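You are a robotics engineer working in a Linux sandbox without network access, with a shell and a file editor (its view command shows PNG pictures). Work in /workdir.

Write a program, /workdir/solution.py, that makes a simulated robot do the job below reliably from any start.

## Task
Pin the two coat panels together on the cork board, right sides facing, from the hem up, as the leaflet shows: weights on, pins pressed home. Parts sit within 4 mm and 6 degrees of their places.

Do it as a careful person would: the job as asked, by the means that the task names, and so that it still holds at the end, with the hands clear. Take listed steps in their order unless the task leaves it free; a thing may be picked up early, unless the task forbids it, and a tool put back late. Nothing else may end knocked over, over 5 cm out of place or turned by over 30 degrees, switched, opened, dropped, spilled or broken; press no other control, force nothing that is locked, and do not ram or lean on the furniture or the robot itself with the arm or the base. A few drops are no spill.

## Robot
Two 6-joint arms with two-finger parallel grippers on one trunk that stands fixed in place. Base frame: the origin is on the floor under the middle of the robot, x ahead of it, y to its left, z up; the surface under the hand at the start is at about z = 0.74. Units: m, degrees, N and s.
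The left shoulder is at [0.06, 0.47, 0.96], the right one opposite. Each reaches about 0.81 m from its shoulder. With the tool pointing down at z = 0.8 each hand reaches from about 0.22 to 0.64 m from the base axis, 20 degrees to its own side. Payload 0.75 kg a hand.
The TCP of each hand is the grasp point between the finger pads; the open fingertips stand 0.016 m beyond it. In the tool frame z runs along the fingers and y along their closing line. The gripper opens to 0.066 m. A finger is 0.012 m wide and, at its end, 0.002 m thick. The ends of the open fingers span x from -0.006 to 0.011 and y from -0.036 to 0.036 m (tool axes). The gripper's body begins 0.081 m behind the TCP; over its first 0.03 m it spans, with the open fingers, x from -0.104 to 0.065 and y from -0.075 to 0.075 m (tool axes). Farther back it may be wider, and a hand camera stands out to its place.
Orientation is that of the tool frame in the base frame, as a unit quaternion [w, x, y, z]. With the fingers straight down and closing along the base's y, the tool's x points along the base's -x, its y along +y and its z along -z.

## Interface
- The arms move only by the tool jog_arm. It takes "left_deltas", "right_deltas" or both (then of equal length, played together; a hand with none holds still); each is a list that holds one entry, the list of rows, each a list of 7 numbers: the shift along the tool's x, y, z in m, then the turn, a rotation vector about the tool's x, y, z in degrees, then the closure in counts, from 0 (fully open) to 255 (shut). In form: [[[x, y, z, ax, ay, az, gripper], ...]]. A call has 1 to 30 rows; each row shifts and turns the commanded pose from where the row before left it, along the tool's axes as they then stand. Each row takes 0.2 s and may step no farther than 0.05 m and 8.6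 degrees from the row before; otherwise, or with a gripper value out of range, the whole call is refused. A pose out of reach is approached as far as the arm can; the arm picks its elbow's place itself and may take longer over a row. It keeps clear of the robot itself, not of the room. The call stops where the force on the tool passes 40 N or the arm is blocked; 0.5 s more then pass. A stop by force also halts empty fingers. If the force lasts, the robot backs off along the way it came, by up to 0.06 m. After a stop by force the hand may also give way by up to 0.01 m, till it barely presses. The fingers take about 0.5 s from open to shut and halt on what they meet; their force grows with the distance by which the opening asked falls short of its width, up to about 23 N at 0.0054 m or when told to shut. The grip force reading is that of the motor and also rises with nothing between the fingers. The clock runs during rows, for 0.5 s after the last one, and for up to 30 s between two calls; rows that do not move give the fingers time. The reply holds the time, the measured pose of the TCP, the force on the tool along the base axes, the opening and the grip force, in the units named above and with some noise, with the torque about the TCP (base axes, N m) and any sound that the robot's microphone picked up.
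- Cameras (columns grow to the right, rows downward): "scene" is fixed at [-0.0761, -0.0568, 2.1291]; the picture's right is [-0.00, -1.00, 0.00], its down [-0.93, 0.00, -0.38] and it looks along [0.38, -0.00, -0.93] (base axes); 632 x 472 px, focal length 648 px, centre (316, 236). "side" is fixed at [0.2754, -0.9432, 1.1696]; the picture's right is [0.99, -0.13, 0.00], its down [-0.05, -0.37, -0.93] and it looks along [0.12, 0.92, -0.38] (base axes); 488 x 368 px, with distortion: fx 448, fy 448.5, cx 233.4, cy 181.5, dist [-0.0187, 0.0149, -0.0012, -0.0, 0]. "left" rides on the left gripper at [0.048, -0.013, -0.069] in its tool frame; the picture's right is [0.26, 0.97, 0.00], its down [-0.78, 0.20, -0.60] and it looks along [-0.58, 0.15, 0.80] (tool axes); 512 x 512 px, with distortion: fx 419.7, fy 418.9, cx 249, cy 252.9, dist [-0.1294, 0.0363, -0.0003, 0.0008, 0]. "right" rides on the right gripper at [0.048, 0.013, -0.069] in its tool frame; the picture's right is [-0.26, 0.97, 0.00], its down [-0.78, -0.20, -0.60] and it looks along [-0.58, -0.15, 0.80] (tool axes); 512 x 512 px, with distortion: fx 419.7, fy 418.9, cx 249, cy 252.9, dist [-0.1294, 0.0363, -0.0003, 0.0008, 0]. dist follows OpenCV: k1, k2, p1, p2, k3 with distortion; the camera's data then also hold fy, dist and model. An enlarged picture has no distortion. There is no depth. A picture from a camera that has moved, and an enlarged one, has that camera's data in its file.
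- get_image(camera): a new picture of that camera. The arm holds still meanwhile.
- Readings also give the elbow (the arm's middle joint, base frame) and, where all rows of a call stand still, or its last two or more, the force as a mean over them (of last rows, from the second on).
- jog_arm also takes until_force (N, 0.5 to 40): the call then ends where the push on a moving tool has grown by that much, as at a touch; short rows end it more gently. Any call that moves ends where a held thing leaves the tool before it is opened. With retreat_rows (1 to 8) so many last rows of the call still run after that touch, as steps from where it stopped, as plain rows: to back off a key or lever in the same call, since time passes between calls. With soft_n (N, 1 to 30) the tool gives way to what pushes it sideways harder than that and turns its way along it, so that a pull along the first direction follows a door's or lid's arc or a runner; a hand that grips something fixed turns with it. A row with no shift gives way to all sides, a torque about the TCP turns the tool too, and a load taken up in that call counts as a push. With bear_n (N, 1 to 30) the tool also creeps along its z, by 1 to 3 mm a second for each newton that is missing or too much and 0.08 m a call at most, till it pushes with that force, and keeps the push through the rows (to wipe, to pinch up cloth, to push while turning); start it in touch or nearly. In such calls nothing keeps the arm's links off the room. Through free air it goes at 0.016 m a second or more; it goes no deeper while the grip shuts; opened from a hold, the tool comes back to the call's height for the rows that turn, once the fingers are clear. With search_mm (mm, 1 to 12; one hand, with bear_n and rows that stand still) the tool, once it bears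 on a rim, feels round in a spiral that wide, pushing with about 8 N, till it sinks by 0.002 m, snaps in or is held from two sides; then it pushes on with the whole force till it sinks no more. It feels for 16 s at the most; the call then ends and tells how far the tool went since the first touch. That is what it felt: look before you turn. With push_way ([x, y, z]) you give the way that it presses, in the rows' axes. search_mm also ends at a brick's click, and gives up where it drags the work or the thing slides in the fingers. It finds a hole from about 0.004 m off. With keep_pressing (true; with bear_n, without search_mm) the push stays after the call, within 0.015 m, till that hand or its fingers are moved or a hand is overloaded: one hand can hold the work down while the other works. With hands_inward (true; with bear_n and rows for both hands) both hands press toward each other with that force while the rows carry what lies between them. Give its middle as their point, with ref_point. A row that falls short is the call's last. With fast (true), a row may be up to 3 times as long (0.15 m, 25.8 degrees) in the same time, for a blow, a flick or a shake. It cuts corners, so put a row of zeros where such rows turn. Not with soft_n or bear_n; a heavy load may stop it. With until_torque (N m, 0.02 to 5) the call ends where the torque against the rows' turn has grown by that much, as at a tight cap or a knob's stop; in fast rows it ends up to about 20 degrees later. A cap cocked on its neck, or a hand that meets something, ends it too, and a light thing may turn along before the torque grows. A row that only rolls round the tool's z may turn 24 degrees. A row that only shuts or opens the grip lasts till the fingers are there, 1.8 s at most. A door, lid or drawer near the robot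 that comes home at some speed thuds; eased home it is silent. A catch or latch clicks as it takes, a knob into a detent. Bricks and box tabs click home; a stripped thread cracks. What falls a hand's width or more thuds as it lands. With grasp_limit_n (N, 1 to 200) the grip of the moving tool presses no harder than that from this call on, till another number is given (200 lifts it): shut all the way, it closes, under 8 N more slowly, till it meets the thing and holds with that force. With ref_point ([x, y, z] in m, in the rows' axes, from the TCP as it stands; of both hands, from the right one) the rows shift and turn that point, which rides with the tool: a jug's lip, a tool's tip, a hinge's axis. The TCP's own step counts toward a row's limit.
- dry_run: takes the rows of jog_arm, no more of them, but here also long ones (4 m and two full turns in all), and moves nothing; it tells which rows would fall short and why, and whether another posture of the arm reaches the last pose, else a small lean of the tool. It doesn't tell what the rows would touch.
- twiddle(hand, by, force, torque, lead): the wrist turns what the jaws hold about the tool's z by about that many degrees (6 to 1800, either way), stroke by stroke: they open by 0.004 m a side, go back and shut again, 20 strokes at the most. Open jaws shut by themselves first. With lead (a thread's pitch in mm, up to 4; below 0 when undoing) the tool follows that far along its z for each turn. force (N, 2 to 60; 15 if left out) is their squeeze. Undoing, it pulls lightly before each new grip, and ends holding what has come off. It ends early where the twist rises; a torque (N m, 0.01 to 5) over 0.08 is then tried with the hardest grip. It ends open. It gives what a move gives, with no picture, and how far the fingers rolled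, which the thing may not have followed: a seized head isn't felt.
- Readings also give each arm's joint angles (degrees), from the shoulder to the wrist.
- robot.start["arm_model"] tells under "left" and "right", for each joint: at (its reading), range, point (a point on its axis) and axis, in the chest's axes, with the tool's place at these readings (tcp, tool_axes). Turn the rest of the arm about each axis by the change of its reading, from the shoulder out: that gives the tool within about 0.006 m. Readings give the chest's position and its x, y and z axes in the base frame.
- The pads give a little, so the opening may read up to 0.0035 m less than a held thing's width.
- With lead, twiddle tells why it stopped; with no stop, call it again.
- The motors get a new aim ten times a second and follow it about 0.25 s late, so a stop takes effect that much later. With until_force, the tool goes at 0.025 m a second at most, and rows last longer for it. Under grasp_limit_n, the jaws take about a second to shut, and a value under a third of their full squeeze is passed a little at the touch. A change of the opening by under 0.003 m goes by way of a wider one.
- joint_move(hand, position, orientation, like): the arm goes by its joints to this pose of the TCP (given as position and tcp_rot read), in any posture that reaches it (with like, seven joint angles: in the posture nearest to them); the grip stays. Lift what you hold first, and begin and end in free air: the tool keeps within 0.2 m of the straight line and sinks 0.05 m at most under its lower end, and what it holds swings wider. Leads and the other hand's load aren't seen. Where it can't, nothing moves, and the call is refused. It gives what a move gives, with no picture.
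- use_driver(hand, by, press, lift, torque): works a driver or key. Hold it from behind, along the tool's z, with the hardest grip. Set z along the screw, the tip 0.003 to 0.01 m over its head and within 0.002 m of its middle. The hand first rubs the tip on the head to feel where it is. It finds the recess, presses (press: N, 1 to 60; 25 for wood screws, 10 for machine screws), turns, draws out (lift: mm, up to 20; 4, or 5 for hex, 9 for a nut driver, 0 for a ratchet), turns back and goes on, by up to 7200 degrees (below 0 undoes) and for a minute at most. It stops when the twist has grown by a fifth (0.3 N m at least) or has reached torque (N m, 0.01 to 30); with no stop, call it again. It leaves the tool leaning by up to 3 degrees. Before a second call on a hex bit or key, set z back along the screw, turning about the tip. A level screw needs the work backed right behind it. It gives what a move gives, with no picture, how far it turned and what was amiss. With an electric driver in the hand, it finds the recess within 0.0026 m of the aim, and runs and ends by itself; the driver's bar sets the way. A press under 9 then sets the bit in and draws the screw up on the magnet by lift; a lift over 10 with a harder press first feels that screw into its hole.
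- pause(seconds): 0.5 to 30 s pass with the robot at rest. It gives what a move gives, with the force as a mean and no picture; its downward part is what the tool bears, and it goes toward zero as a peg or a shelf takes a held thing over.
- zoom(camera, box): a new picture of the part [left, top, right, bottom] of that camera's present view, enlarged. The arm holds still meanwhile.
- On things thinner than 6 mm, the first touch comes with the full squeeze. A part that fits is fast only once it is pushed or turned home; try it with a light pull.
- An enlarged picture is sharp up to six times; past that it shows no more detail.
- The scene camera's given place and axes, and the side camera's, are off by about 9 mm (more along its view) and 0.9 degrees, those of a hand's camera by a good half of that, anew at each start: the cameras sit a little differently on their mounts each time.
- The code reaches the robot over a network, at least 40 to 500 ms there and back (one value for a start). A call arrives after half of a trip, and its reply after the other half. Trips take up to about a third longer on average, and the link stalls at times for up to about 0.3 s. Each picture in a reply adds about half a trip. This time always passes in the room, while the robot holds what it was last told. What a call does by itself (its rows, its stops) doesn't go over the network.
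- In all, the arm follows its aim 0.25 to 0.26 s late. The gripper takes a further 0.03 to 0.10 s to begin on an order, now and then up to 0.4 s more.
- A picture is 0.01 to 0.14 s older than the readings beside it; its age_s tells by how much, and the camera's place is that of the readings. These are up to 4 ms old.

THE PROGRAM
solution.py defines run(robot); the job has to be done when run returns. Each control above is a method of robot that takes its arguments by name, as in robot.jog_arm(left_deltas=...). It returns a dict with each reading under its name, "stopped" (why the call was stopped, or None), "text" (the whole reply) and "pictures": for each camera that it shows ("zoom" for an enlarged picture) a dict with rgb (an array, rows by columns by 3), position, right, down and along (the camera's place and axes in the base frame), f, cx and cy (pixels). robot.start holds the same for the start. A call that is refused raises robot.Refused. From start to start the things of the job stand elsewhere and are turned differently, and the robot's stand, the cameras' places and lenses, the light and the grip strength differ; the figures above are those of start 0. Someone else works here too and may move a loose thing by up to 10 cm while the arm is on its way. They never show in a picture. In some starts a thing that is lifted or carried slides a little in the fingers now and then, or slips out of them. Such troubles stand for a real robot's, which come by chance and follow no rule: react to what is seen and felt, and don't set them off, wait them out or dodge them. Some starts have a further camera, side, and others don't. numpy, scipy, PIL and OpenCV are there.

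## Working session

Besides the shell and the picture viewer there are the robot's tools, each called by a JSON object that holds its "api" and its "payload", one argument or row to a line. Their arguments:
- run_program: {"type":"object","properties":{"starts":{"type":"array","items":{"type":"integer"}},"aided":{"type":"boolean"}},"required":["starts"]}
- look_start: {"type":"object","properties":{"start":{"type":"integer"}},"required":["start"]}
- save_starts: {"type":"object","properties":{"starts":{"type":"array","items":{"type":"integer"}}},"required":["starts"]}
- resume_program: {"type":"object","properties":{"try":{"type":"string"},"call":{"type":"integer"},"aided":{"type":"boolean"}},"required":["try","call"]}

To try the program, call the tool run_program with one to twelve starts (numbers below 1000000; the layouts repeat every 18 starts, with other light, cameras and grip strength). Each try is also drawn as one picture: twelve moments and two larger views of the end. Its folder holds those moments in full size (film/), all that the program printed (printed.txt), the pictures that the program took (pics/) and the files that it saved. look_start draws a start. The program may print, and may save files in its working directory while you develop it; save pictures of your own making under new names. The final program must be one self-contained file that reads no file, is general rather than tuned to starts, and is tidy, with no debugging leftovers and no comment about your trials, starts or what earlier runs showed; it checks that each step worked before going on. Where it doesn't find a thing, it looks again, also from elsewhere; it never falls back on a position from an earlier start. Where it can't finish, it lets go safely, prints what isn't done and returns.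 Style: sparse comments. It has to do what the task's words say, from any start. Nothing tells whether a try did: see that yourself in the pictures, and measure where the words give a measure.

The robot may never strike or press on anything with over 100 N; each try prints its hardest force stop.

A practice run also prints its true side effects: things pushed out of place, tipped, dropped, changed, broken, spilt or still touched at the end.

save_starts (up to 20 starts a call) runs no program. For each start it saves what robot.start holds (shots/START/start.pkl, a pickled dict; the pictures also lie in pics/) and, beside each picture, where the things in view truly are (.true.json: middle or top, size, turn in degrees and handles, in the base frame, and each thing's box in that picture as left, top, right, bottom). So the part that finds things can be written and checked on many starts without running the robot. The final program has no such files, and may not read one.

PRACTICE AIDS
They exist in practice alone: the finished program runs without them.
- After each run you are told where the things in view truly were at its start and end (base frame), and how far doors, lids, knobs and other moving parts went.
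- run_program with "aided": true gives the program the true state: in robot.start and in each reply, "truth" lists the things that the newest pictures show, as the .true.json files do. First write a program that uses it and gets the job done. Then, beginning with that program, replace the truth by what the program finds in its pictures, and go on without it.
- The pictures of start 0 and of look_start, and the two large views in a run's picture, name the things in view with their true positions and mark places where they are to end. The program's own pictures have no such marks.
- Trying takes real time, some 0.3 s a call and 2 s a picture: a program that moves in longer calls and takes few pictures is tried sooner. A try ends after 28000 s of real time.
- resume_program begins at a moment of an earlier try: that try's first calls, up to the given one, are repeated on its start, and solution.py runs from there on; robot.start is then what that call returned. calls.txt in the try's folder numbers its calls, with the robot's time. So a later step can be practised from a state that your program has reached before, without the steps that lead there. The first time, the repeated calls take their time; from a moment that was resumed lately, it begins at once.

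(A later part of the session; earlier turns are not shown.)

```bash
cd /workdir && cat src/d_vision.py src/e_room.py
```

```text
# ---------------------------------------------------------------- seeing

TEXEL = 0.0005
ON_TABLE = np.array([0.02, 0.02, 1e-5, 1e-5, 1e-5, 0.2])


def greenness(rgb):
    return (rgb[..., 1] - rgb[..., 0]) / (rgb[..., 1] + rgb[..., 0] + 10)


def plane(low, high, step, z):
    xs, ys = (np.arange(a, b + step / 2, step) for a, b in zip(low[:2], high[:2]))
    return lift(np.stack(np.meshgrid(xs, ys, indexing="ij"), -1), z)


def mosaic(views, points):
    """The colours of a raster of points as the views show them, and where any does."""
    total, weight = np.zeros(points.shape, np.float32), np.zeros(points.shape[:2], np.float32)
    step = norm(points[0, 1] - points[0, 0])
    for view in views:
        rows, columns = np.nonzero(view.shows(view.project(points[::8, ::8]), -30))
        if len(rows):
            part = tuple(slice(max(8 * i.min() - 8, 0), 8 * i.max() + 9) for i in (rows, columns))
            pixels = view.project(points[part])
            w = np.clip(np.minimum(pixels, view.size - 1 - pixels).min(-1), 0, 40) * view.clear(pixels)
            smooth = blur(view.rgb, max(0.3, 0.4 * step / view.pixel_size(points[part]).min()))
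            total[part] += sample(smooth, pixels) * w[..., None]
            weight[part] += w
    return total / np.maximum(weight, 1e-6)[..., None], weight > 0


def detail(rgb, mask, limit):
    """Fine contrast, free of lighting, within a mask."""
    mask = cv2.erode(mask.astype(np.uint8), np.ones((5, 5))).astype(np.float32)
    level = np.log(rgb.mean(2) + 8) * mask
    fine, coarse = (blur(level, s) / (blur(mask, s) + 1e-4) for s in (0.8, 4))
    return np.clip(fine - coarse, -limit, limit) * mask, mask


class Pattern:
    """A flat texture whose patches can be found again in pictures."""

    def __init__(self, texture, cells, green):
        self.texture, self.green = texture, green
        self.cells = np.array([(i, j) for i in cells[0] for j in cells[1]])
        self.places = lift(self.cells * TEXEL)

    def match(self, view, pose, reach, least=0.45, half=16):
        """The patches that were found, and their pixels."""
        world = apply(pose, lift(self.cells * TEXEL))
        steepness = np.maximum(unit(view.pose[:3, 3] - world)[:, 2], 1e-3)
        chosen = np.nonzero(view.clear(view.project(world)) & (view.pixel_size(world) / steepness < 0.0016))[0]
        found, places, r = [], [], int(reach / TEXEL)
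        if len(chosen):
            low, high = self.cells[chosen].min(0) - r - half, self.cells[chosen].max(0) + r + half
            rgb, mask = mosaic([view], apply(pose, plane(low * TEXEL, high * TEXEL, TEXEL, 0)))
            if self.green:
                mask &= greenness(blur(rgb, 1.5)) > 0.025
            image, mask = detail(rgb, mask, 0.06 if self.green else 0.25)
            for k in chosen:
                (i, j), (a, b) = self.cells[k] - low, self.cells[k] + np.array(self.texture.shape) // 2
                if mask[i - half:i + half, j - half:j + half].mean() < 0.75:
                    continue
                score = cv2.matchTemplate(image[i - r - half:i + r + half + 1, j - r - half:j + r + half + 1],
                                          self.texture[a - half:a + half + 1, b - half:b + half + 1],
                                          cv2.TM_CCOEFF_NORMED)
                u, v = np.unravel_index(score.argmax(), score.shape)
                if score[u, v] > least and 0 < min(u, v) and max(u, v) < 2 * r:
                    found.append(k)
                    places.append(self.cells[k] - r + peaks(np.array([score[:, v], score[u]]))[0])
        return np.array(found, int), view.project(apply(pose, lift(np.reshape(places, (-1, 2)) * TEXEL)))


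def grid_pattern():
    n, (a, b) = round(GRID / TEXEL), np.round(MAT[2] / TEXEL).astype(int)
    lines = np.zeros((2 * a + 1, 2 * b + 1), np.float32)
    lines[n:-n:n, n:-n] = lines[n:-n, n:-n:n] = 1
    return Pattern(blur(lines, 1) - blur(lines, 4), (range(n - a, a, n), range(n - b, b, n)), True)


def cork_pattern(views, board):
    rgb, seen = mosaic(views, apply(board, plane(BOARD[0], BOARD[2], TEXEL, 0)))
    return Pattern(detail(rgb, seen, 0.25)[0], (range(-260, 313, 38), range(-170, 171, 34)), False)


def camera_from(sightings, guess, prior, sigma):
    """A camera's pose from (view, points, pixels); also the inlier count and covariance."""
    def residuals(x):
        return np.concatenate([(v.project(p, twisted(prior, x)) - px).ravel() for v, p, px in sightings]) / 0.4

    x, misfit, covariance = fit(residuals, twist_between(prior, guess), sigma)
    return twisted(prior, x), int((norm(misfit.reshape(-1, 2)) < 3).sum()), covariance


def consistent(view, points, pixels):
    """Which matches on one plane agree with each other."""
    if len(points) < 8:
        return np.zeros(len(points), bool)
    seen = view.ground(pixels, points[0, 2])
    inliers = cv2.findHomography(points[:, :2] * 1000, seen[:, :2] * 1000, cv2.RANSAC, 1.0)[1]
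    return np.zeros(len(points), bool) if inliers is None else inliers.ravel() > 0


def find_shape(likeness, points, polygon, yaws, border=0.008):
    """Best (score, pose) of a polygon on a raster that is 1 on the thing and 0 off it."""
    step = norm(points[0, 1] - points[0, 0])
    n = int((norm(polygon).max() + border) / step) + 2
    padded = cv2.copyMakeBorder(likeness.astype(np.float32), n, n, n, n, cv2.BORDER_CONSTANT, value=0)
    best = -1, None
    for yaw in yaws:
        shape = np.zeros((2 * n + 1, 2 * n + 1), np.float32)
        corners = (polygon @ rot(Z, yaw)[:2, :2].T / step + n)[:, ::-1]
        cv2.fillPoly(shape, [np.round(corners * 16).astype(np.int32)], 1, shift=4)
        ring = cv2.dilate(shape, np.ones((3, 3)), iterations=int(border / step)) - shape
        score = cv2.matchTemplate(padded, shape / shape.sum() - 0.6 * ring / ring.sum(), cv2.TM_CCORR)
        at = np.unravel_index(score.argmax(), score.shape)
        if score[at] > best[0]:
            best = score[at], frame(points[at], rot(Z, yaw))
    return best


def edges(view, points, normals, tangents, reach):
    """Going outward across an outline: the first clear edge's pixel, its normal, and if there is one."""
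    middle = view.project(points)
    along = view.project(points + tangents) - middle
    across = unit(np.c_[along[:, 1], -along[:, 0]])
    scale = ((view.project(points + 1e-4 * normals) - middle) * across).sum(1) / 1e-4
    across *= np.sign(scale)[:, None]
    span = np.maximum(abs(scale) * reach, 2.5)
    steps = np.arange(-np.ceil(span.max()) - 2, np.ceil(span.max()) + 2.1, 0.5)
    lines = middle[:, None] + across[:, None] * steps[:, None]
    colours = np.mean([sample(view.soft, lines + k * along[:, None]) for k in np.linspace(-1, 1, 7)], 0)
    strength = norm(np.gradient(colours, axis=1)) * 2 / (colours.mean(2) + 40)
    strength[abs(steps) > span[:, None] + 1] = 0
    inner = strength[:, 1:-1]
    crest = (inner >= strength[:, :-2]) & (inner > strength[:, 2:]) & (abs(steps[1:-1]) <= span[:, None])
    crest &= inner > np.maximum(0.4 * (inner * crest).max(1, keepdims=True), 0.035)
    first = crest.argmax(1)
    offset = steps[first] + 0.5 * peaks(strength[np.arange(len(first))[:, None], first[:, None] + np.arange(3)])[0]
    pixels = middle + across * offset[:, None]
    return pixels, across, crest.any(1) & view.clear(pixels)


def trace(views, outline, pose, sigma, reaches, prior=None):
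    """Fits a thing's outline to the edges in the views, with doubts sigma along its own axes.

    Returns the pose, the share of the visible outline that fits, and the doubts that remain.
    """
    prior = pose if prior is None else prior
    x = twist_between(np.eye(4), inv(prior) @ pose)
    share, covariance = 0.0, np.diag(np.square(sigma))
    for reach in reaches:
        found, visible = [], 0
        for view in views:
            points, normals, tangents, slack = outline(apply(inv(pose), view.pose[:3, 3]), reach, pose)
            keep = view.clear(view.project(apply(pose, points)))
            if keep.sum() > 2:
                world, turn = apply(pose, points[keep]), pose[:3, :3].T
                pixels, across, good = edges(view, world, normals[keep] @ turn, tangents[keep] @ turn, reach)
                noise = np.hypot(0.3, slack[keep] / view.pixel_size(world))
                found.append((view, points[keep][good], pixels[good], (across / noise[:, None])[good]))
                visible += keep.sum()
        if sum(len(f[1]) for f in found) < 8:
            return pose, 0.0, np.asarray(sigma)

        def residuals(t):
            at = prior @ twisted(np.eye(4), t)
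            return np.concatenate([((v.project(apply(at, p)) - px) * n).sum(1) for v, p, px, n in found])

        x, misfit, covariance = fit(residuals, x, sigma, rounds=5)
        pose, share = prior @ twisted(np.eye(4), x), (abs(misfit) < 2.5).sum() / visible
    return pose, share, np.sqrt(np.diag(covariance))


def retrace(views, outline, poses, sigma, enough=0.8):
    """Traces from one guess after another, ever more widely, till the outline fits: (pose, share)."""
    best = poses[0], 0.0
    for reaches in (mm(1.5, 1), mm(3, 1.5, 1), mm(6, 3, 1.5, 1)):
        for guess in poses:
            pose, share, _ = trace(views, outline, guess, sigma, reaches)
            if share > best[1] + 0.03:
                best = pose, share
            if share > enough:
                return trace(views, outline, pose, sigma, mm(1), guess)[:2]
    return best


def board_outline(eye, reach, pose):
    points, normals = walk(BOARD, 0.008)
    slack = np.where(((eye - points) * normals).sum(1) > 0, 0.002, 0.0004)
    if reach < 0.0045:
        dots, inward = rims(DOTS, 0.0049, 12)
        points, normals, slack = np.r_[points, dots], np.r_[normals, -inward], np.r_[slack, [0.00015] * len(dots)]
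    return points, normals, np.cross(Z, normals) * np.clip(4 * slack, 0, 0.003)[:, None], slack


class Panel:
    def __init__(self, name, polygon, face_down):
        self.name, self.polygon, self.face_down = name, polygon, face_down
        self.seat = frame(Z * THICK * (face_down + 0.5))
        self.pose = None
        self.cover = None
        moments = cv2.moments((polygon * 1000).astype(np.float32))
        self.centre = mm(moments["m10"], moments["m01"], 0) / moments["m00"]

    def outline(self, eye, reach, pose):
        points, normals = walk(self.polygon, 0.004)
        top = np.sign(eye[2]) * THICK / 2
        wall = np.clip((unit(eye - points) * normals).sum(1), 0, 1)
        points[:, 2] = np.where(wall > 0, 0, top)
        slack = 0.00025 + wall * THICK / 2
        if reach < 0.0025:
            rim, inward = rims(HOLES, 0.00205, 12)
            points, normals = np.r_[points, lift(rim, top)], np.r_[normals, inward]
            slack = np.r_[slack, [0.0001] * len(rim)]
        keep = np.ones(len(points), bool)
        if self.cover is not None and self.cover.pose is not None:
            keep = outside(self.cover.polygon, apply(inv(self.cover.pose) @ pose, points)) > reach + 0.001
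        tangents = np.cross(Z, normals) * np.where(slack > 0.0002, 0.0018, 0.0003)[:, None]
        return points[keep], normals[keep], tangents[keep], slack[keep]

    def corners(self, margin=0.0):
        points, normals = walk(self.polygon, 0.01)
        return apply(self.pose, points + margin * normals)

    def sides(self, x):
        """Where the two long edges are at this distance along the panel."""
        return np.array([np.interp(x, *edge.T) for edge in
                         (self.polygon[:len(SEAM_EDGE)], self.polygon[len(SEAM_EDGE):][::-1])])

    def boxes(self):
        cuts = np.linspace(self.polygon[:, 0].min(), self.polygon[:, 0].max(), 9)
        return [box(self.pose, (a, min(self.sides(a)[0], self.sides(b)[0]), -THICK / 2),
                    (b, max(self.sides(a)[1], self.sides(b)[1]), THICK / 2)) for a, b in zip(cuts, cuts[1:])]

    def grasps(self, side, depth):
        """Ways to hold the panel by its edges from one side: (cost, place, width, tool pose)."""
        flip = np.eye(3) if side > 0 else rot(X, 180)
        for x in np.arange(-0.08, 0.061, 0.02):
            edges = self.sides(x)
            slopes = np.degrees(np.arctan((self.sides(x + 0.005) - self.sides(x - 0.005)) / 0.01))
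            if np.ptp(edges) < FULL_OPENING - 0.006:
                for turn in (0, 180):
                    for tilt in (-36, -20, 0, 20, 32, 42, 50):
                        rotation = lean(side * slopes.mean() + turn, tilt)
                        tool = frame(rotation=flip) @ reaching(flip @ (x, edges.mean(), 0), rotation, depth)
                        cost = ((x - self.centre[0]) / 0.06) ** 2 + (np.ptp(slopes) / 15) ** 2 + (tilt / 60) ** 2
                        yield cost, x, np.ptp(edges), tool


class Overhead:
    """The fixed camera, set against the mat."""

    def __init__(self, rig):
        self.rig = rig
        self.lens = View(rig.robot.start["pictures"]["scene"])
        self.grid = grid_pattern()
        self.arms = []

    def picture(self, box=None):
        view = self.rig.picture("scene", box)
        view.pose = self.lens.pose
        view.hidden = [piece for arm in self.arms for piece in arm.silhouettes()]
        return view

    def look(self, points, times=5.0):
        """Enlarged pictures that together show all the points."""
        pixels = self.lens.project(np.reshape(points, (-1, 3)))
        pixels, size = pixels[self.lens.shows(pixels)], self.lens.size / times - 8

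        def strips(part, axis):
            if not len(part):
                return []
            along = part[:, axis] - part[:, axis].min()
            index = (along * (along.max() // size[axis] + 1) / (along.max() + 1e-6)).astype(int)
            return [part[index == k] for k in np.unique(index)]

        tiles = min(([tile for strip in strips(pixels, a) for tile in strips(strip, 1 - a)] for a in (0, 1)), key=len)
        return [self.picture(zoom_box(self.lens, np.r_[tile - 4, tile + 4], self.lens.size[0] / 6)) for tile in tiles]

    def find_mat(self):
        """Sets the camera against the mat; returns the mat's pose in the base frame and close views."""
        view = self.rig.picture("scene")
        points = plane((0.05, -0.85), (1.0, 0.85), 0.005, MAT_ABOVE_FLOOR)
        green = (greenness(mosaic([view], points)[0]) > 0.04).astype(np.uint8)
        green = cv2.morphologyEx(cv2.morphologyEx(green, cv2.MORPH_OPEN, np.ones((3, 3))),
                                 cv2.MORPH_CLOSE, np.ones((9, 9)))
        score, mat = find_shape(green, points, MAT, np.arange(-30, 30.1, 1), 0.016)
        if score < 0.3:
            raise Failure("the mat is not in sight")
        rim, normals = walk(MAT, 0.008)
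        outline = rim, -normals, 0.003 * np.cross(Z, normals), np.full(len(rim), 0.002)
        view.soft = np.dstack([100 * np.clip(greenness(view.soft) / 0.08, 0, 1)] * 3)
        sloping = trace([view], lambda *_: outline, mat, [0.02] * 6, (0.02, 0.01, 0.006))[0]
        self.lens.pose = prior = inv(sloping) @ view.given
        views, grid = self.look(plane(*WORK_AREA, 0.005, 0), 4.0), self.grid
        for reach in (0.008, 0.004, 0.002):
            matches = [(v, *grid.match(v, np.eye(4), reach, 0.35, 18)) for v in views]
            self.lens.pose, count, _ = camera_from([(v, grid.places[k], px) for v, k, px in matches],
                                                   self.lens.pose, prior, [0.02] * 6)
            for v in views:
                v.pose = self.lens.pose
        found = np.concatenate([k for _, k, _ in matches])
        log('mat', count, len(found), show(inv(prior) @ self.lens.pose))  # DBG
        if count < max(80, 0.75 * len(found)):
            raise Failure("the mat's grid is not clear")
        # The printed lines are not quite evenly spaced.
        off = np.concatenate([v.ground(px, 0) for v, _, px in matches]) - grid.places[found]
        for axis in (0, 1):
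            for line in np.unique(grid.cells[:, axis]):
                on = (grid.cells[found, axis] == line) & (norm(off) < 0.001)
                if on.sum() > 2:
                    grid.places[grid.cells[:, axis] == line, axis] += np.median(off[on, axis])
        mat = view.given @ inv(self.lens.pose)
        return frame(lift(mat[:3, 3], MAT_ABOVE_FLOOR), rot(Z, heading(mat[:, 0]))), views


def find_board(views):
    points = plane(MAT[0] - 0.12, MAT[2] + 0.12, 0.004, CORK)
    rgb = mosaic(views, points)[0]
    cork = (greenness(rgb) < -0.09) & (rgb[..., 2] < 0.8 * rgb[..., 1])
    score, pose = find_shape(cork, points, BOARD, np.arange(-60, 61, 2))
    return pose if score > 0.3 else None


def find_panel(views, panel):
    """Rough poses of a panel, either way up, best first."""
    coarse = plane(*WORK_AREA, 0.003, CORK)
    rgb = mosaic(views, coarse)[0]
    white = np.percentile(rgb[(abs(coarse[..., :2]) < MAT[2]).all(-1)], 98.5, axis=0)
    options = []
    for flip, colour in zip((np.eye(3), rot(X, 180)), (drab, pale) if panel.face_down else (pale, drab)):
        cloth = np.maximum(panel.polygon, (HEM_BAND if colour is pale else -1, -1)) @ flip[:2, :2]
        pose = find_shape(colour(rgb / white), coarse, cloth, np.arange(0, 360, 3))[1]
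        corners = apply(pose, lift(cloth))
        fine = plane(corners.min(0) - 0.03, corners.max(0) + 0.03, 0.001, CORK)
        score, pose = find_shape(colour(blur(mosaic(views, fine)[0], 1) / white), fine, cloth,
                                 heading(pose[:, 0]) + np.arange(-3, 3.1, 0.5), 0.004)
        options.append((-score, pose @ frame(rotation=flip)))
    return [pose for _, pose in ranked(options)]


def pale(rgb):
    return np.clip((rgb[..., 2] - 0.6) / 0.25, 0, 1)


def drab(rgb):
    return (abs(greenness(rgb) + 0.03) < 0.05) & (rgb[..., 1] > 0.3) & (rgb[..., 2] < 0.62)


# ---------------------------------------------------------------- obstacles

def box(pose, low, high, rounding=0.0):
    low, high = np.array(low, float), np.array(high, float)
    return inv(pose @ frame((low + high) / 2)), (high - low) / 2 - rounding, rounding


def slab(pose, polygon, top, bottom=-0.1):
    return box(pose, [*polygon.min(0)[:2], bottom], [*polygon.max(0)[:2], top])


class Room:
    """Rounded boxes to keep clear of."""

    def __init__(self, boxes):
        self.poses, self.halves, self.roundings = (np.array(part) for part in zip(*boxes))

    def gaps(self, points):
        beyond = abs(np.einsum("bij,pj->pbi", self.poses[:, :3, :3], points) + self.poses[:, :3, 3]) - self.halves
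        return (norm(np.maximum(beyond, 0)) + np.minimum(beyond.max(-1), 0) - self.roundings).min(1)

    def gap(self, points):
        return self.gaps(points).min()

    def floor(self, points):
        """The height of what lies under each point."""
        points = lift(points, 0.05)
        local = np.einsum("bij,pj->pbi", self.poses[:, :3, :3], points) + self.poses[:, :3, 3]
        way = -self.poses[:, :3, 2] + 1e-9
        size = (self.halves + self.roundings[:, None]) * np.sign(way)
        enter, leave = ((-size - local) / way).max(-1), ((size - local) / way).min(-1)
        return np.maximum(0.05 - np.where(enter < leave, enter, 1).min(1), TABLE)

    def resting(self, panel, pose):
        """The pose that a panel takes when it sinks on what is under it."""
        x = np.arange(-0.138, 0.145, 0.005)
        inside = np.concatenate([np.c_[x, np.array([k, 1 - k]) @ panel.sides(x)] for k in (0.08, 0.36, 0.64, 0.92)])
        points, middle = apply(pose, lift(inside)), apply(pose, panel.centre)
        a, b, height = linprog(Z, -lift(points - middle, 1.0), -self.floor(points), bounds=(-0.5, 0.5)).x
        normal = unit(np.array([-a, -b, 1])) * np.sign(pose[2, 2])
        return placing(panel.centre, lift(middle, height + THICK / 2), swing(pose[:3, 2], normal) @ pose[:3, :3])


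def furniture(board, stand):
    here = np.eye(4)
    boxes = [slab(here, 3 * MAT, TABLE), slab(here, MAT, 0), slab(here, BLOCK, BLOCK_TOP),
             slab(here, LEAFLET, 0.28), slab(here, rectangle(0.22, 0.6, 0.3, 0.8), 0.1),
             slab(stand, rectangle(-0.5, BENCH_EDGE, -2, 2), BENCH_TOP, -1),
             slab(board, BOARD, 0), slab(board, RAIL, RAIL_TOP)]
    boxes += [slab(here, rest, REST_TOP) for rest in RESTS]
    return boxes + [slab(board, circle(stop, STOP_RADIUS), RAIL_TOP) for stop in STOPS]


def crowding(room, pose, opening, rise=0.03 * Z):
    """Grows as the hand comes near things on its way to a pose; infinite if it would hit them."""
    fingers, body = (apply(pose, points) for points in hand_points(opening))
    above = fingers[:, 2] - fingers[:, 2].min()
    near = room.gaps(fingers)
    wanted = np.minimum(0.004, above + 0.0005)
    way = min(room.gap(fingers + unit(rise) * up) for up in (0.004, 0.009, 0.016))
    lack = max((wanted - near).max(), 0.003 - way, (0.012 - room.gap(body)) / 3, 0)
    return np.inf if lack > 0.0033 or near.min() < -0.0006 else (lack / 0.002) ** 2
```

```bash
cd /workdir && cat src/f_job.py src/g_panels.py src/dbg.py exp/e4.py exp/e5.py build.sh L off.py
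```

```text
# ---------------------------------------------------------------- the job

RISE = 0.04 * Z
TUCKED = np.array([-5, 100])


class Job:
    def __init__(self, robot):
        self.rig = Rig(robot)
        self.left, self.right = self.arms = [Arm(self.rig, name) for name in ("left", "right")]
        self.overhead = Overhead(self.rig)
        self.wide, self.narrow = Panel("wide panel", WIDE, False), Panel("narrow panel", NARROW, True)
        self.wide.cover = self.narrow
        self.board = self.cork = None

    def park(self, arm):
        q = np.array([arm.side * 58, -12, 112, 0, 70, 0.0])
        if abs(arm.q - q).max() > 5:
            self.travel(arm, q) if self.board is not None else arm.jump(q)

    def room(self, *ignored):
        things = [thing for thing in (self.wide, self.narrow) if thing not in ignored and thing.pose is not None]
        return Room(furniture(self.board, self.right.stand) + [b for thing in things for b in thing.boxes()])

    def travel(self, arm, goal, *ignored):
        """Goes to a posture, by way of higher ones if need be."""
        room, start = self.room(*ignored), arm.q
        points = np.concatenate([*hand_points(arm.opening), arm.load])

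        def gaps(a, b):
            return [room.gap(apply(arm.pose_at(q), points)) for q in np.linspace(a, b, 3 + int(abs(a - b).max() / 4))]

        for part in (0, 0.15, 0.3, 0.5, 0.8):
            via = [q + part * np.r_[0, TUCKED - q[1:3], 0, 0, 0] for q in (start, goal)]
            across = gaps(*via)
            if min(across) > (0.02 if part else min(0.02, 0.8 * across[0], 0.8 * across[-1])):
                break
        for q in via * bool(part) + [goal]:
            arm.jump(q)

    def approach(self, arm, pose, *ignored, rise=RISE):
        self.travel(arm, *cheapest([arm.access(pose, rise)], f"get there with the {arm.name} hand"), *ignored)

    def only(self, arm=None):
        """Parks the arms, but for this one."""
        for other in self.arms:
            if other is not arm:
                self.park(other)

    def survey(self):
        for arm in self.arms:
            self.park(arm)
        mat, views = self.overhead.find_mat()
        for arm in self.arms:
            arm.stand = inv(mat) @ arm.shoulder
        self.overhead.arms = self.arms
        self.board, share, _ = trace(views, board_outline, find_board(views), ON_TABLE, (0.008, 0.004, 0.0015))
        log('board', share, show(self.board))  # DBG
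        self.cork = cork_pattern(views, self.board)
        for panel in (self.wide, self.narrow):
            panel.pose, share, _ = trace(views, panel.outline, shifted(find_panel(views, panel)[0], -0.001 * Z), ON_TABLE, (0.003, 0.0015, 0.001))
            log(panel.name, share, show(panel.pose))  # DBG
        return views

    def fix(self, arm):
        """Finds the hand camera's true pose from the cork and the mat, and recalibrates."""
        view, grid = arm.photo(), self.overhead.grid
        prior, sigma = view.pose, [0.03] * 3 + [0.1] * 3
        if arm.doubt_at(view.q) > 0.002:
            found, pixels = self.cork.match(view, self.board, 0.045)
            points = apply(self.board, self.cork.places[found])
            good = consistent(view, points, pixels)
            if good.sum() < 10:
                return False
            view.pose = camera_from([(view, points[good], pixels[good])], prior, prior, sigma)[0]
        for reach in (0.006, 0.002):
            (a, on_cork), (b, on_mat) = self.cork.match(view, self.board, reach), grid.match(view, np.eye(4), reach, 0.4, 18)
            sightings = [(view, apply(self.board, self.cork.places[a]), on_cork), (view, grid.places[b], on_mat)]
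            view.pose, count, covariance = camera_from(sightings, view.pose, prior, sigma)
        log('fix', arm.name, view.q.round(), len(a), len(b), count, 'doubt', round(arm.doubt_at(view.q) * 1000, 1), 'surprise', show(inv(prior) @ view.pose))  # DBG
        if count < max(12, 0.6 * (len(a) + len(b))):
            return False
        arm.calibrate(view.q, view.pose, covariance)
        return True

    def viewpoints(self, arm, targets):
        """Postures in which the hand camera looks at one of the targets from well above."""
        sight = arm.mount[:3, :3] @ unit(np.array([0, -0.3, 1]))
        options = []
        for target in targets:
            for yaw in range(-135, 136, 45):
                for tilt in (-30, 0, 30):
                    for bank in (-25, 0, 25):
                        turn = lean(arm.bearing(target) + yaw, tilt) @ rot(X, bank)
                        ray = turn @ sight
                        pose = placing(arm.mount[:3, 3], target + ray * 0.17 / ray[2], turn)
                        q = arm.solve(pose)
                        if q is not None and ray[2] < -0.55 and abs(q[3]) < 75:
                            hand = apply(pose, np.concatenate(hand_points(FULL_OPENING)))
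                            if hand[:, 2].min() > 0.075 and abs(hand[:, 0]).max() < 0.22:
                                options.append(q)
        return options

    def calibrate(self, arm):
        over_cork = self.viewpoints(arm, apply(self.board, mm((-70, 20 * arm.side, 0), (50, 20 * arm.side, 0))))
        over_mat = self.viewpoints(arm, [(x, arm.side * y, 0) for x in (-0.07, 0.07) for y in (0.25, 0.34)])
        for options, count in ((over_cork, 5), (over_cork + over_mat, 9)):
            for _ in range(2 * count):
                if len(arm.fixes) < count and options:
                    if arm.fixes:
                        k = np.argmax([arm.doubt_at(q) for q in options])
                    else:
                        k = np.argmin([abs(q[3]) + abs(q[5]) + abs(q[1] + q[2] + q[4] - 180) for q in options])
                    arm.jump(options.pop(k))
                    self.fix(arm)

    def misplacement(self, panel):
        """How far the panel's holes have to move."""
        return apply(self.board @ panel.seat, HOLES) - apply(panel.pose, HOLES)

    def locate_panel(self, panel):
        self.only()
        room = self.room(panel, self.narrow)
        views = self.overhead.look(np.r_[panel.corners(0.01), apply(self.board, DOTS)])
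        self.board, share, _ = trace(views, board_outline, self.board, ON_TABLE, (0.004, 0.0015))
        log('board', share, show(self.board))  # DBG
        pose, share = retrace(views, panel.outline, [room.resting(panel, panel.pose)], ON_TABLE)
        log(panel.name, share, show(inv(self.board @ panel.seat) @ pose))  # DBG
        panel.pose = pose

    def glance(self, arm, panel, sigma):
        """Corrects a panel's pose with a hand's camera."""
        view = arm.photo()
        pose, share = retrace([view], panel.outline, [panel.pose], sigma)
        log('glance', share, show(inv(panel.pose) @ pose))  # DBG
        overlay(view, apply(pose, np.r_[walk(panel.polygon, .005)[0], HOLES]), 'glance')  # DBG
        if share < 0.4:
            raise Failure(f"the {panel.name} is not where it was")
        panel.pose = pose

    def picks(self, arm, panel, depths):
        """Ways to pick a panel up, best first: (cost, place, width, tool pose on it)."""
        room, options = self.room(panel), []
        for depth in depths:
            for cost, x, width, hold in panel.grasps(np.sign(panel.pose[2, 2]), depth):
                cost += arm.access(panel.pose @ hold, RISE)[0] + (depths[0] - depth) / 0.003
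                if np.isfinite(cost):
                    cost += crowding(room, panel.pose @ hold, min(width + 0.01, FULL_OPENING))
                    options.append((cost, x, width, hold))
        return ranked(options)

    def laying(self, arm, panel, hold):
        """(cost, pose) of the place nearest to its seat where a held panel can be laid down."""
        places = [(y, self.board @ shifted(panel.seat, y * Y)) for y in mm(0, 8, 16, 24, 32, 42)]
        return min(((y / 0.01 + arm.access(place @ hold, RISE)[0], place) for y, place in places),
                   key=lambda option: option[0])

    def clasp(self, arm, panel, width, hold):
        """Closes a hand on a panel's edges."""
        arm.glide(panel.pose @ hold, step=0.004)
        armstate(arm, panel.pose @ hold)  # DBG
        if abs(arm.grip(width - 0.008, 4) - width) > 0.004:
            raise Failure(f"the {arm.name} hand missed the {panel.name}")
        hold = inv(panel.pose) @ arm.pose
        arm.load = apply(inv(hold), walk(panel.polygon, 0.02)[0])
        return hold

    def in_hand(self, arm, panel, hold):
        """Checks how a panel sits in the hand."""
        panel.pose = arm.pose @ inv(hold)
        self.glance(arm, panel, (0.003, 0.002, 0.002, 0.03, 0.05, 0.03))
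        return inv(panel.pose) @ arm.pose

    def take_panel(self, arm, panel, width, hold):
        self.only(arm)
        arm.grip(min(width + 0.01, FULL_OPENING))
        self.approach(arm, panel.pose @ hold)
        arm.glide(shifted(panel.pose @ hold, 0.014 * Z))
        self.glance(arm, panel, (0.002, 0.002, 0.0005, 0.005, 0.005, 0.02))
        hold = self.clasp(arm, panel, width, hold)
        arm.glide(shifted(arm.pose, RISE), step=0.008)
        return self.in_hand(arm, panel, hold)

    def put_panel(self, arm, panel, hold):
        place, = cheapest([self.laying(arm, panel, hold)], f"lay the {panel.name} down")
        beside = place @ frame(mm(3.5, 3.5, 0))
        self.approach(arm, beside @ hold, panel)
        arm.glide(shifted(beside @ hold, 0.02 * Z))
        hold = self.in_hand(arm, panel, hold)
        tips = apply(place @ hold, hand_points(arm.opening)[0])
        up = Z * max(place[2, 3] - THICK / 2 - tips[:, 2].min(), 0)
        arm.glide(shifted(beside @ hold, up), step=0.004, free=False)
        armstate(arm, shifted(beside @ hold, up))  # DBG
        goal = aim = shifted(place @ hold, up)
        for _ in range(4):
            arm.glide(aim, step=0.002, free=False)
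            armstate(arm, goal)  # DBG
            miss = apply(place, HOLES) - apply(arm.pose @ inv(hold), HOLES)
            if norm(miss[:, :2]).max() < 0.0007:
                break
            aim = twisted(aim, 0.5 * twist_between(arm.pose, goal))
        panel.pose = arm.pose @ inv(hold)
        log('   let go at', show(inv(place) @ panel.pose))  # DBG
        arm.grip(min(arm.opening + 0.007, FULL_OPENING), 4)
        arm.load = arm.load[:0]
        arm.glide(shifted(arm.pose, 0.008 * Z), shifted(arm.pose, RISE))

    def carry_panel(self, panel):
        options = [(cost + self.laying(arm, panel, hold)[0], arm, width, hold)
                   for arm in self.arms for cost, _, width, hold in self.picks(arm, panel, mm(5, 1.3))]
        arm, width, hold = cheapest(options, f"carry the {panel.name}")
        log('carry', arm.name, width, show(hold))  # DBG
        self.put_panel(arm, panel, self.take_panel(arm, panel, width, hold))

    def meeting(self, giver, taker, held, wanted):
        """(cost, pose) of the best place in the air to pass a panel from hand to hand."""
        middle = (giver.stand[:3, 3] + taker.stand[:3, 3]) / 2
        poses = [frame(middle + (ahead, 0, 0), rot(Z, yaw) @ rot(X, 90 * giver.side))
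                 for ahead in (0.32, 0.37, 0.42) for yaw in (-15, 0, 15)]
        return min(((giver.access(pose @ held, -0.03 * pose[:3, 2])[0] + taker.access(pose @ wanted, 0.03 * pose[:3, 2])[0],
                     pose) for pose in poses), key=lambda option: option[0])

    def turn_panel(self, panel):
        """Turns a panel over by passing it from hand to hand, and lays it down."""
        options = []
        for giver, taker in (self.arms, self.arms[::-1]):
            first = self.picks(giver, panel, mm(8, 1.3))[:20]
            second = ranked((cost + self.laying(taker, panel, hold)[0], x, width, hold)
                            for cost, x, width, hold in panel.grasps(1, 0.0045) if first)
            pairs = ranked((a[0] + b[0], a[2:], b[2:]) for a in first for b in second if abs(a[1] - b[1]) > 0.035)
            for cost, a, b in pairs[:20]:
                effort, pose = self.meeting(giver, taker, a[1], b[1])
                options.append((cost + effort, giver, taker, a, b, pose))
        giver, taker, first, (width, hold), pose = cheapest(options, f"turn the {panel.name} over")
        log('turn', giver.name, show(first[1]), show(hold), show(pose))  # DBG
        held, across = self.take_panel(giver, panel, *first), pose[:3, 2]
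        taker.grip(min(width + 0.016, FULL_OPENING))
        self.approach(giver, pose @ held, panel, rise=-0.01 * across)
        giver.glide(pose @ held)
        self.approach(taker, pose @ hold, panel, rise=0.09 * across)
        held = self.in_hand(giver, panel, held)
        taker.glide(panel.pose @ shifted(hold, 0.014 * Z))
        self.glance(taker, panel, (0.002, 0.002, 0.002, 0.02, 0.02, 0.02))
        hold = self.clasp(taker, panel, width, hold)
        giver.grip(FULL_OPENING, 2)
        giver.load = giver.load[:0]
        giver.glide(shifted(giver.pose, -0.08 * across))
        self.park(giver)
        self.put_panel(taker, panel, self.in_hand(taker, panel, hold))

    def pushes(self, panel):
        """Pushes on the panel's edge, best first: (error left, point, direction, distance)."""
        holes, middle = apply(panel.pose, HOLES), apply(panel.pose, panel.centre)
        wanted, options = lift(self.misplacement(panel)).ravel(), []
        points, normals = walk(panel.polygon, 0.006)
        straight = (np.roll(normals, 1, 0) * np.roll(normals, -1, 0)).sum(1) > 0.9
        for point, normal in zip(apply(panel.pose, points[straight]), normals[straight] @ panel.pose[:3, :3].T):
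            for slant in (-20, -10, 0, 10, 20):
                way = rot(Z, slant) @ unit(lift(-normal))
                turning = np.cross(point - middle, way)[2] / GYRATION ** 2 * Z
                effect = (way + np.cross(turning, holes - middle)).ravel()
                amount = min(effect @ wanted / (effect @ effect), 0.045, 0.15 / max(norm(turning), 1e-6))
                if amount > 0:
                    stroke = amount * (way + np.cross(turning, point - middle))
                    options.append((norm(wanted - amount * effect) / norm(wanted), point, unit(stroke), norm(stroke), normal))
        return ranked(options)

    def push_panel(self, panel):
        """Nudges a panel toward its seat with the shut fingertips."""
        room, options = self.room(panel), []
        for left, point, way, distance, normal in self.pushes(panel)[:80]:
            if options and 10 * left + 0.5 > min(option[0] for option in options):
                break
            for arm, tilt, turn in product(self.arms, (0, 25, 40, 50), (-30, 0, 30)):
                pose = reaching(point, lean(arm.bearing(point) + turn, tilt), THICK / 2)
                toe = apply(pose, FINGER_END) - point
                low, high = (min(toe[toe[:, 2] < height], key=normal.dot) for height in (0, THICK / 2))
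                pose = shifted(pose, -lift(low + high) / 2)
                start, end = shifted(pose, -0.005 * way), shifted(pose, (distance + 0.0003) * way)
                cost = 10 * left + ((low - high) @ normal / 0.001) ** 2 + max(arm.access(p, RISE)[0] for p in (start, end))
                if np.isfinite(cost):
                    options.append((cost + max(crowding(room, p, 0) for p in (start, end)), arm, start, end, way))
        arm, start, end, way = cheapest(options, f"push the {panel.name}")
        log('push', arm.name, apply(start, TIP) * 1000, apply(end, TIP) * 1000, angle(end[:3, 2], -Z))  # DBG
        self.only(arm)
        arm.grip(0)
        self.approach(arm, start)
        arm.glide(shifted(start, -0.003 * Z), step=0.008, free=False)
        armstate(arm, start)  # DBG
        aim = shifted(end, -0.003 * Z)
        for _ in range(4):
            arm.glide(aim, step=0.003, free=False)
            armstate(arm, end)  # DBG
            short = (apply(end, TIP) - apply(arm.pose, TIP)) @ way
            if short < 0.0003:
                break
            aim = shifted(aim, min(short, 0.001) * way)
        arm.glide(shifted(end, 0.006 * Z - 0.004 * way), shifted(end, RISE - 0.004 * way))
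        panel.pose = shifted(panel.pose, (end - start)[:3, 3] - 0.005 * way)
import time, pickle
np.set_printoptions(precision=2, suppress=True, linewidth=220)
LOG = open('log.txt', 'w'); T0 = time.time(); NC = [0]
def log(*a): print('[%d %.0f/%.0f]' % (NC[0], time.time() - T0, time.process_time()), *[round(float(v), 3) if isinstance(v, (float, np.floating)) else v for v in a], file=LOG, flush=True)
def show(T): return '%s %s' % ((T[:3, 3] * 1000).round(1), np.degrees(turn_of(T)).round(1))
_call = Rig.call
def call(self, control, **k):
    NC[0] += 1
    try: r = _call(self, control, **k)
    except Exception as e:
        log('REFUSED', control, e); raise
    if r.get('stopped'): log('STOPPED', control, r['stopped'][:75])
    extra = [l for l in r['text'].split('\n') if 'clock' in r and not l.startswith(('clock', 'left_', 'right_', 'chest', 'left joints', 'right joints', 'stops so far'))]
    if extra and not r.get('stopped'): log('NOTE', control, extra)
    if r.get('truth'): self.truth = r['truth']
    return r
Rig.call = call
def side(job, P, k=6):
    if 'side' not in job.rig.robot.start['pictures']: return
    v = View(job.rig.robot.start['pictures']['side']); v.pose = job.right.stand @ inv(job.right.shoulder) @ v.given
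    job.rig.picture('side', zoom_box(v, v.project(np.array([P])), v.size[0] / k))
def armstate(a, goal=None):
    log('  ', a.name, 'q', a.q.round(1), 'tip', (apply(a.pose, TIP) * 1000).round(1), '' if goal is None else ('miss', ((apply(a.pose, TIP) - apply(goal, TIP)) * 1000).round(1).tolist(), np.degrees(twist_between(goal, a.pose)[3:]).round(1).tolist()), 'F', a.read('force'), 'open', a.opening, a.read('gripper_force'))
VERBOSE = False
def overlay(view, pts, name, k=1):
    img = cv2.resize(view.rgb, None, fx=k, fy=k, interpolation=cv2.INTER_CUBIC)
    for p in view.project(pts): cv2.circle(img, tuple(np.round((p + .5) * k - .5).astype(int).tolist()), 1, (0, 255, 255), -1)
    cv2.imwrite('k%03d_%s.png' % (NC[0], name), np.clip(img[..., ::-1], 0, 255).astype(np.uint8))
def keep(job, arm, panel, name):
    pts = np.r_[panel.corners(), apply(panel.pose, HOLES)]
    overlay(arm.photo(), pts, name)
def align(job, panel):
    for k in range(3):
        job.locate_panel(panel)
        m = norm(job.misplacement(panel)).max(); log('off', m * 1000)
        if m < .0006 or k == 2: break
        job.push_panel(panel)
def run(robot):
    job = Job(robot); views = job.survey()
    for arm in job.arms[::-1]:
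        job.only(arm); job.calibrate(arm)
    job.carry_panel(job.wide); align(job, job.wide)
    job.turn_panel(job.narrow); align(job, job.narrow)
def run(robot):
    job = Job(robot); views = job.survey(); out = []
    for arm, Ps, size in ((job.right, mm((144, -340, 5.5), (-143, -368, 5.5), (-110, -313, 24)), .018), (job.left, mm((56, 388, 16), (-48, 451, 14)), .026)):
        job.only(arm); job.calibrate(arm)
        for P in Ps:
            for yaw, tilt in ((0, -30), (0, 40), (60, 20)):
                pose = placing(TIP, P + .03 * Z, lean(arm.bearing(P) + yaw, tilt))
                pose = shifted(pose, lift(-pose[:3, 2] * .03))
                if arm.access(pose, RISE)[1] is None: continue
                job.approach(arm, pose, rise=.001 * Z); arm.rest()
                out.append((P, arm.photo(P + size * np.r_[np.eye(3), -np.eye(3)])))
    pickle.dump([(P, v.__dict__) for P, v in out], open('close.pkl', 'wb'))
#!/bin/bash
# usage: build.sh [experiment.py]  -> debug build with the experiment's run() last
cd /workdir; cat src/[a-z]_*.py src/dbg.py $1 > solution.py; python3 -m py_compile solution.py
#!/bin/bash
# L [pattern] : latest log
d=$(ls -d /workdir/runs/* | tail -1); grep -v "${1:-] fix }" $d/log.txt | tr -s ' ' | cut -c1-230
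"""offline helpers"""
import glob, json, os, pickle, sys
import numpy as np
from PIL import Image
src = ''.join(open(f).read() for f in sorted(glob.glob('/workdir/src/[a-z]_*.py')))
open('/workdir/tmp/lib.py', 'w').write(src)
exec(compile(src, '/workdir/tmp/lib.py', 'exec'))
np.set_printoptions(precision=2, suppress=True, linewidth=220)
def log(*a): print(*[round(float(v), 3) if isinstance(v, (float, np.floating)) else v for v in a])
def show(T): return '%s %s' % ((T[:3, 3] * 1000).round(1), np.degrees(turn_of(T)).round(1))
def keep(*a, **k): pass
def pic(f):
    d = json.load(open(f[:-4] + '.json')); d['rgb'] = np.array(Image.open(f).convert('RGB')); return d
class Replay:
    def __init__(s, run):
        s.files = [f for f in sorted(glob.glob(run + '/pics/*.png')) if '/000_' not in f]
        s.robot = s; s.start = {'pictures': {'scene': pic(run + '/pics/000_scene.png')}}
    def picture(s, cam, box=None): return View(pic(s.files.pop(0)))
def save(name, img, k=1):
    im = Image.fromarray(np.clip(img, 0, 255).astype(np.uint8))
    if k != 1: im = im.resize((int(im.width * k), int(im.height * k)), Image.BICUBIC)
    im.save('/workdir/tmp/' + name)
def dots(view, pts, k=1, img=None, col=(0, 255, 255), r=1):
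    img = cv2.resize(view.rgb, None, fx=k, fy=k, interpolation=cv2.INTER_CUBIC) if img is None else img
    for p in view.project(pts):
        cv2.circle(img, tuple(np.round(((p + .5) * k - .5)).astype(int).tolist()), r, col, -1)
    return img
def tile(ims, cols):
    h = max(i.shape[0] for i in ims); w = max(i.shape[1] for i in ims)
    M = np.zeros((h * ((len(ims) + cols - 1) // cols), w * cols, 3), np.float32)
    for k, i in enumerate(ims): M[k // cols * h:k // cols * h + i.shape[0], k % cols * w:k % cols * w + i.shape[1]] = i
    return M
```

```bash
cd /workdir && ./build.sh exp/e4.py && ls runs && cat tmp/t1.py && python3 -c "
import json
d=json.load(open('shots/0/pics/000_scene.true.json'))
for t in d['things']: print(t)
"
```

```text
002_start0
004_start0
005_start0
006_start0
006_start14
006_start9
007_start1
008_start18
008_start19
008_start20
008_start21
008_start22
008_start23
008_start24
008_start25
008_start26
009_start0
010_start0
011_start0
012_start0
013_start0
014_start0
015_start0
016_start0
017_start0
018_start0
exec(open('/workdir/off.py').read())
for run in sorted(glob.glob('runs/008*')) + ['runs/007_start1']:
    rig = Replay(run); o = Overhead(rig); print(run)
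    o.look = lambda *a: [o.picture() for f in list(rig.files) if 'zoom' in f]
    mat, views = o.find_mat()
    b, share, _ = trace(views, board_outline, find_board(views), ON_TABLE, (0.008, 0.004, 0.0015)); out = [show(mat), share, show(b)]
    for panel in (Panel("w", WIDE, 0), Panel("n", NARROW, 1)):
        panel.pose, share, _ = trace(views, panel.outline, find_panel(views, panel, pale)[0], ON_TABLE, (0.003, 0.0015, 0.001))
        out += [share, show(panel.pose)]
    log(*out)
    pickle.dump((views, mat, b), open('tmp/sv_%s.pkl' % run.split('start')[1], 'wb'))
{'name': 'trial side panel', 'centre': [0.443, 0.176, 0.764], 'size': [0.13, 0.286, 0.002], 'yaw': -90.0, 'tilt': 0, 'foot_top_z': [0.763, 0.765], 'box': [178, 243, 237, 310]}
{'name': 'trial front panel', 'centre': [0.443, -0.229, 0.764], 'size': [0.072, 0.286, 0.002], 'yaw': 90.0, 'tilt': 180, 'foot_top_z': [0.763, 0.765], 'box': [377, 192, 403, 311]}
{'name': 'brass cloth weight', 'centre': [0.392, 0.411, 0.762], 'size': [0.032, 0.032, 0.033], 'yaw': 128.0, 'tilt': 30, 'foot_top_z': [0.736, 0.787], 'box': [98, 264, 111, 272]}
{'name': 'brass cloth weight', 'centre': [0.496, 0.348, 0.765], 'size': [0.032, 0.032, 0.033], 'yaw': -176.0, 'tilt': 0, 'foot_top_z': [0.749, 0.782], 'box': [132, 221, 147, 236]}
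{'name': 'push pin', 'centre': [0.33, -0.353, 0.768], 'size': [0.011, 0.011, 0.028], 'yaw': -90.0, 'tilt': 0, 'foot_top_z': [0.754, 0.782], 'box': [446, 293, 453, 300]}
{'name': 'push pin', 'centre': [0.297, -0.408, 0.754], 'size': [0.011, 0.011, 0.028], 'yaw': -176.0, 'tilt': 90, 'foot_top_z': [0.746, 0.762], 'box': [467, 311, 478, 316]}
{'name': 'push pin', 'centre': [0.36, -0.314, 0.754], 'size': [0.011, 0.011, 0.028], 'yaw': 72.0, 'tilt': 90, 'foot_top_z': [0.748, 0.761], 'box': [427, 279, 433, 290]}
{'name': 'push pin', 'centre': [0.381, -0.463, 0.754], 'size': [0.011, 0.011, 0.028], 'yaw': 99.0, 'tilt': 90, 'foot_top_z': [0.748, 0.761], 'box': [491, 270, 498, 282]}
{'name': 'push pin', 'centre': [0.415, -0.324, 0.754], 'size': [0.011, 0.011, 0.028], 'yaw': 121.0, 'tilt': 90, 'foot_top_z': [0.748, 0.761], 'box': [427, 256, 436, 267]}
{'name': 'push pin', 'centre': [0.498, -0.461, 0.754], 'size': [0.011, 0.011, 0.028], 'yaw': -70.0, 'tilt': 90, 'foot_top_z': [0.748, 0.761], 'box': [487, 225, 494, 235]}
{'name': 'push pin', 'centre': [0.501, -0.312, 0.754], 'size': [0.011, 0.011, 0.028], 'yaw': 114.0, 'tilt': 90, 'foot_top_z': [0.748, 0.761], 'box': [420, 221, 428, 231]}
{'name': 'push pin', 'centre': [0.537, -0.436, 0.754], 'size': [0.011, 0.011, 0.028], 'yaw': 64.0, 'tilt': 90, 'foot_top_z': [0.748, 0.761], 'box': [474, 207, 481, 218]}
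{'name': 'push pin', 'centre': [0.584, -0.38, 0.754], 'size': [0.011, 0.011, 0.028], 'yaw': 54.0, 'tilt': 90, 'foot_top_z': [0.748, 0.761]}
{'name': 'pinning board', 'centre': [0.44, -0.04, 0.761], 'size': [0.19, 0.33, 0.024], 'yaw': -90.0, 'tilt': 0, 'foot_top_z': [0.749, 0.773], 'box': [263, 185, 350, 323]}
{'name': 'seam kit board', 'centre': [0.44, -0.04, 0.752], 'size': [0.88, 0.36, 0.025], 'yaw': -90.0, 'tilt': 0, 'foot_top_z': [0.74, 0.765], 'box': [105, 182, 508, 331]}
```

{"api": "run_program", "payload": {
  "starts": [0]
}}

```text
start 0: the program ran to its end; ended at 289 s after 146 calls; force stops 0; side effects: none; picture: runs/019_start0/film.png
truly, at the start (base frame, m): trial side panel middle [0.443, 0.176, 0.764], turned -90.0 degrees; trial front panel middle [0.443, -0.229, 0.764], turned 90.0 degrees; brass cloth weight middle [0.392, 0.411, 0.762], turned 128.0 degrees; brass cloth weight middle [0.496, 0.348, 0.765], turned -176.0 degrees; push pin middle [0.33, -0.353, 0.768], turned -90.0 degrees; push pin middle [0.297, -0.408, 0.754], turned -176.0 degrees; push pin middle [0.36, -0.314, 0.754], turned 72.0 degrees; push pin middle [0.381, -0.463, 0.754], turned 99.0 degrees; push pin middle [0.415, -0.324, 0.754], turned 121.0 degrees; push pin middle [0.498, -0.461, 0.754], turned -70.0 degrees; push pin middle [0.501, -0.312, 0.754], turned 114.0 degrees; push pin middle [0.537, -0.436, 0.754], turned 64.0 degrees; push pin middle [0.584, -0.38, 0.754], turned 54.0 degrees; pinning board middle [0.44, -0.04, 0.761], turned -90.0 degrees; seam kit board middle [0.44, -0.04, 0.752], turned -90.0 degrees
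truly, at the end (base frame, m): trial side panel middle [0.443, -0.039, 0.766], turned -90.0 degrees; trial front panel middle [0.443, -0.068, 0.768], turned -90.0 degrees; brass cloth weight middle [0.392, 0.411, 0.762], turned 128.0 degrees; brass cloth weight middle [0.496, 0.348, 0.765], turned -176.0 degrees; push pin middle [0.33, -0.353, 0.768], turned -90.0 degrees; push pin middle [0.297, -0.408, 0.754], turned -176.0 degrees; push pin middle [0.36, -0.314, 0.754], turned 72.0 degrees; push pin middle [0.381, -0.463, 0.754], turned 99.0 degrees; push pin middle [0.415, -0.324, 0.754], turned 121.0 degrees; push pin middle [0.498, -0.461, 0.754], turned -70.0 degrees; push pin middle [0.501, -0.312, 0.754], turned 114.0 degrees; push pin middle [0.537, -0.436, 0.754], turned 64.0 degrees; push pin middle [0.584, -0.38, 0.754], turned 54.0 degrees
```

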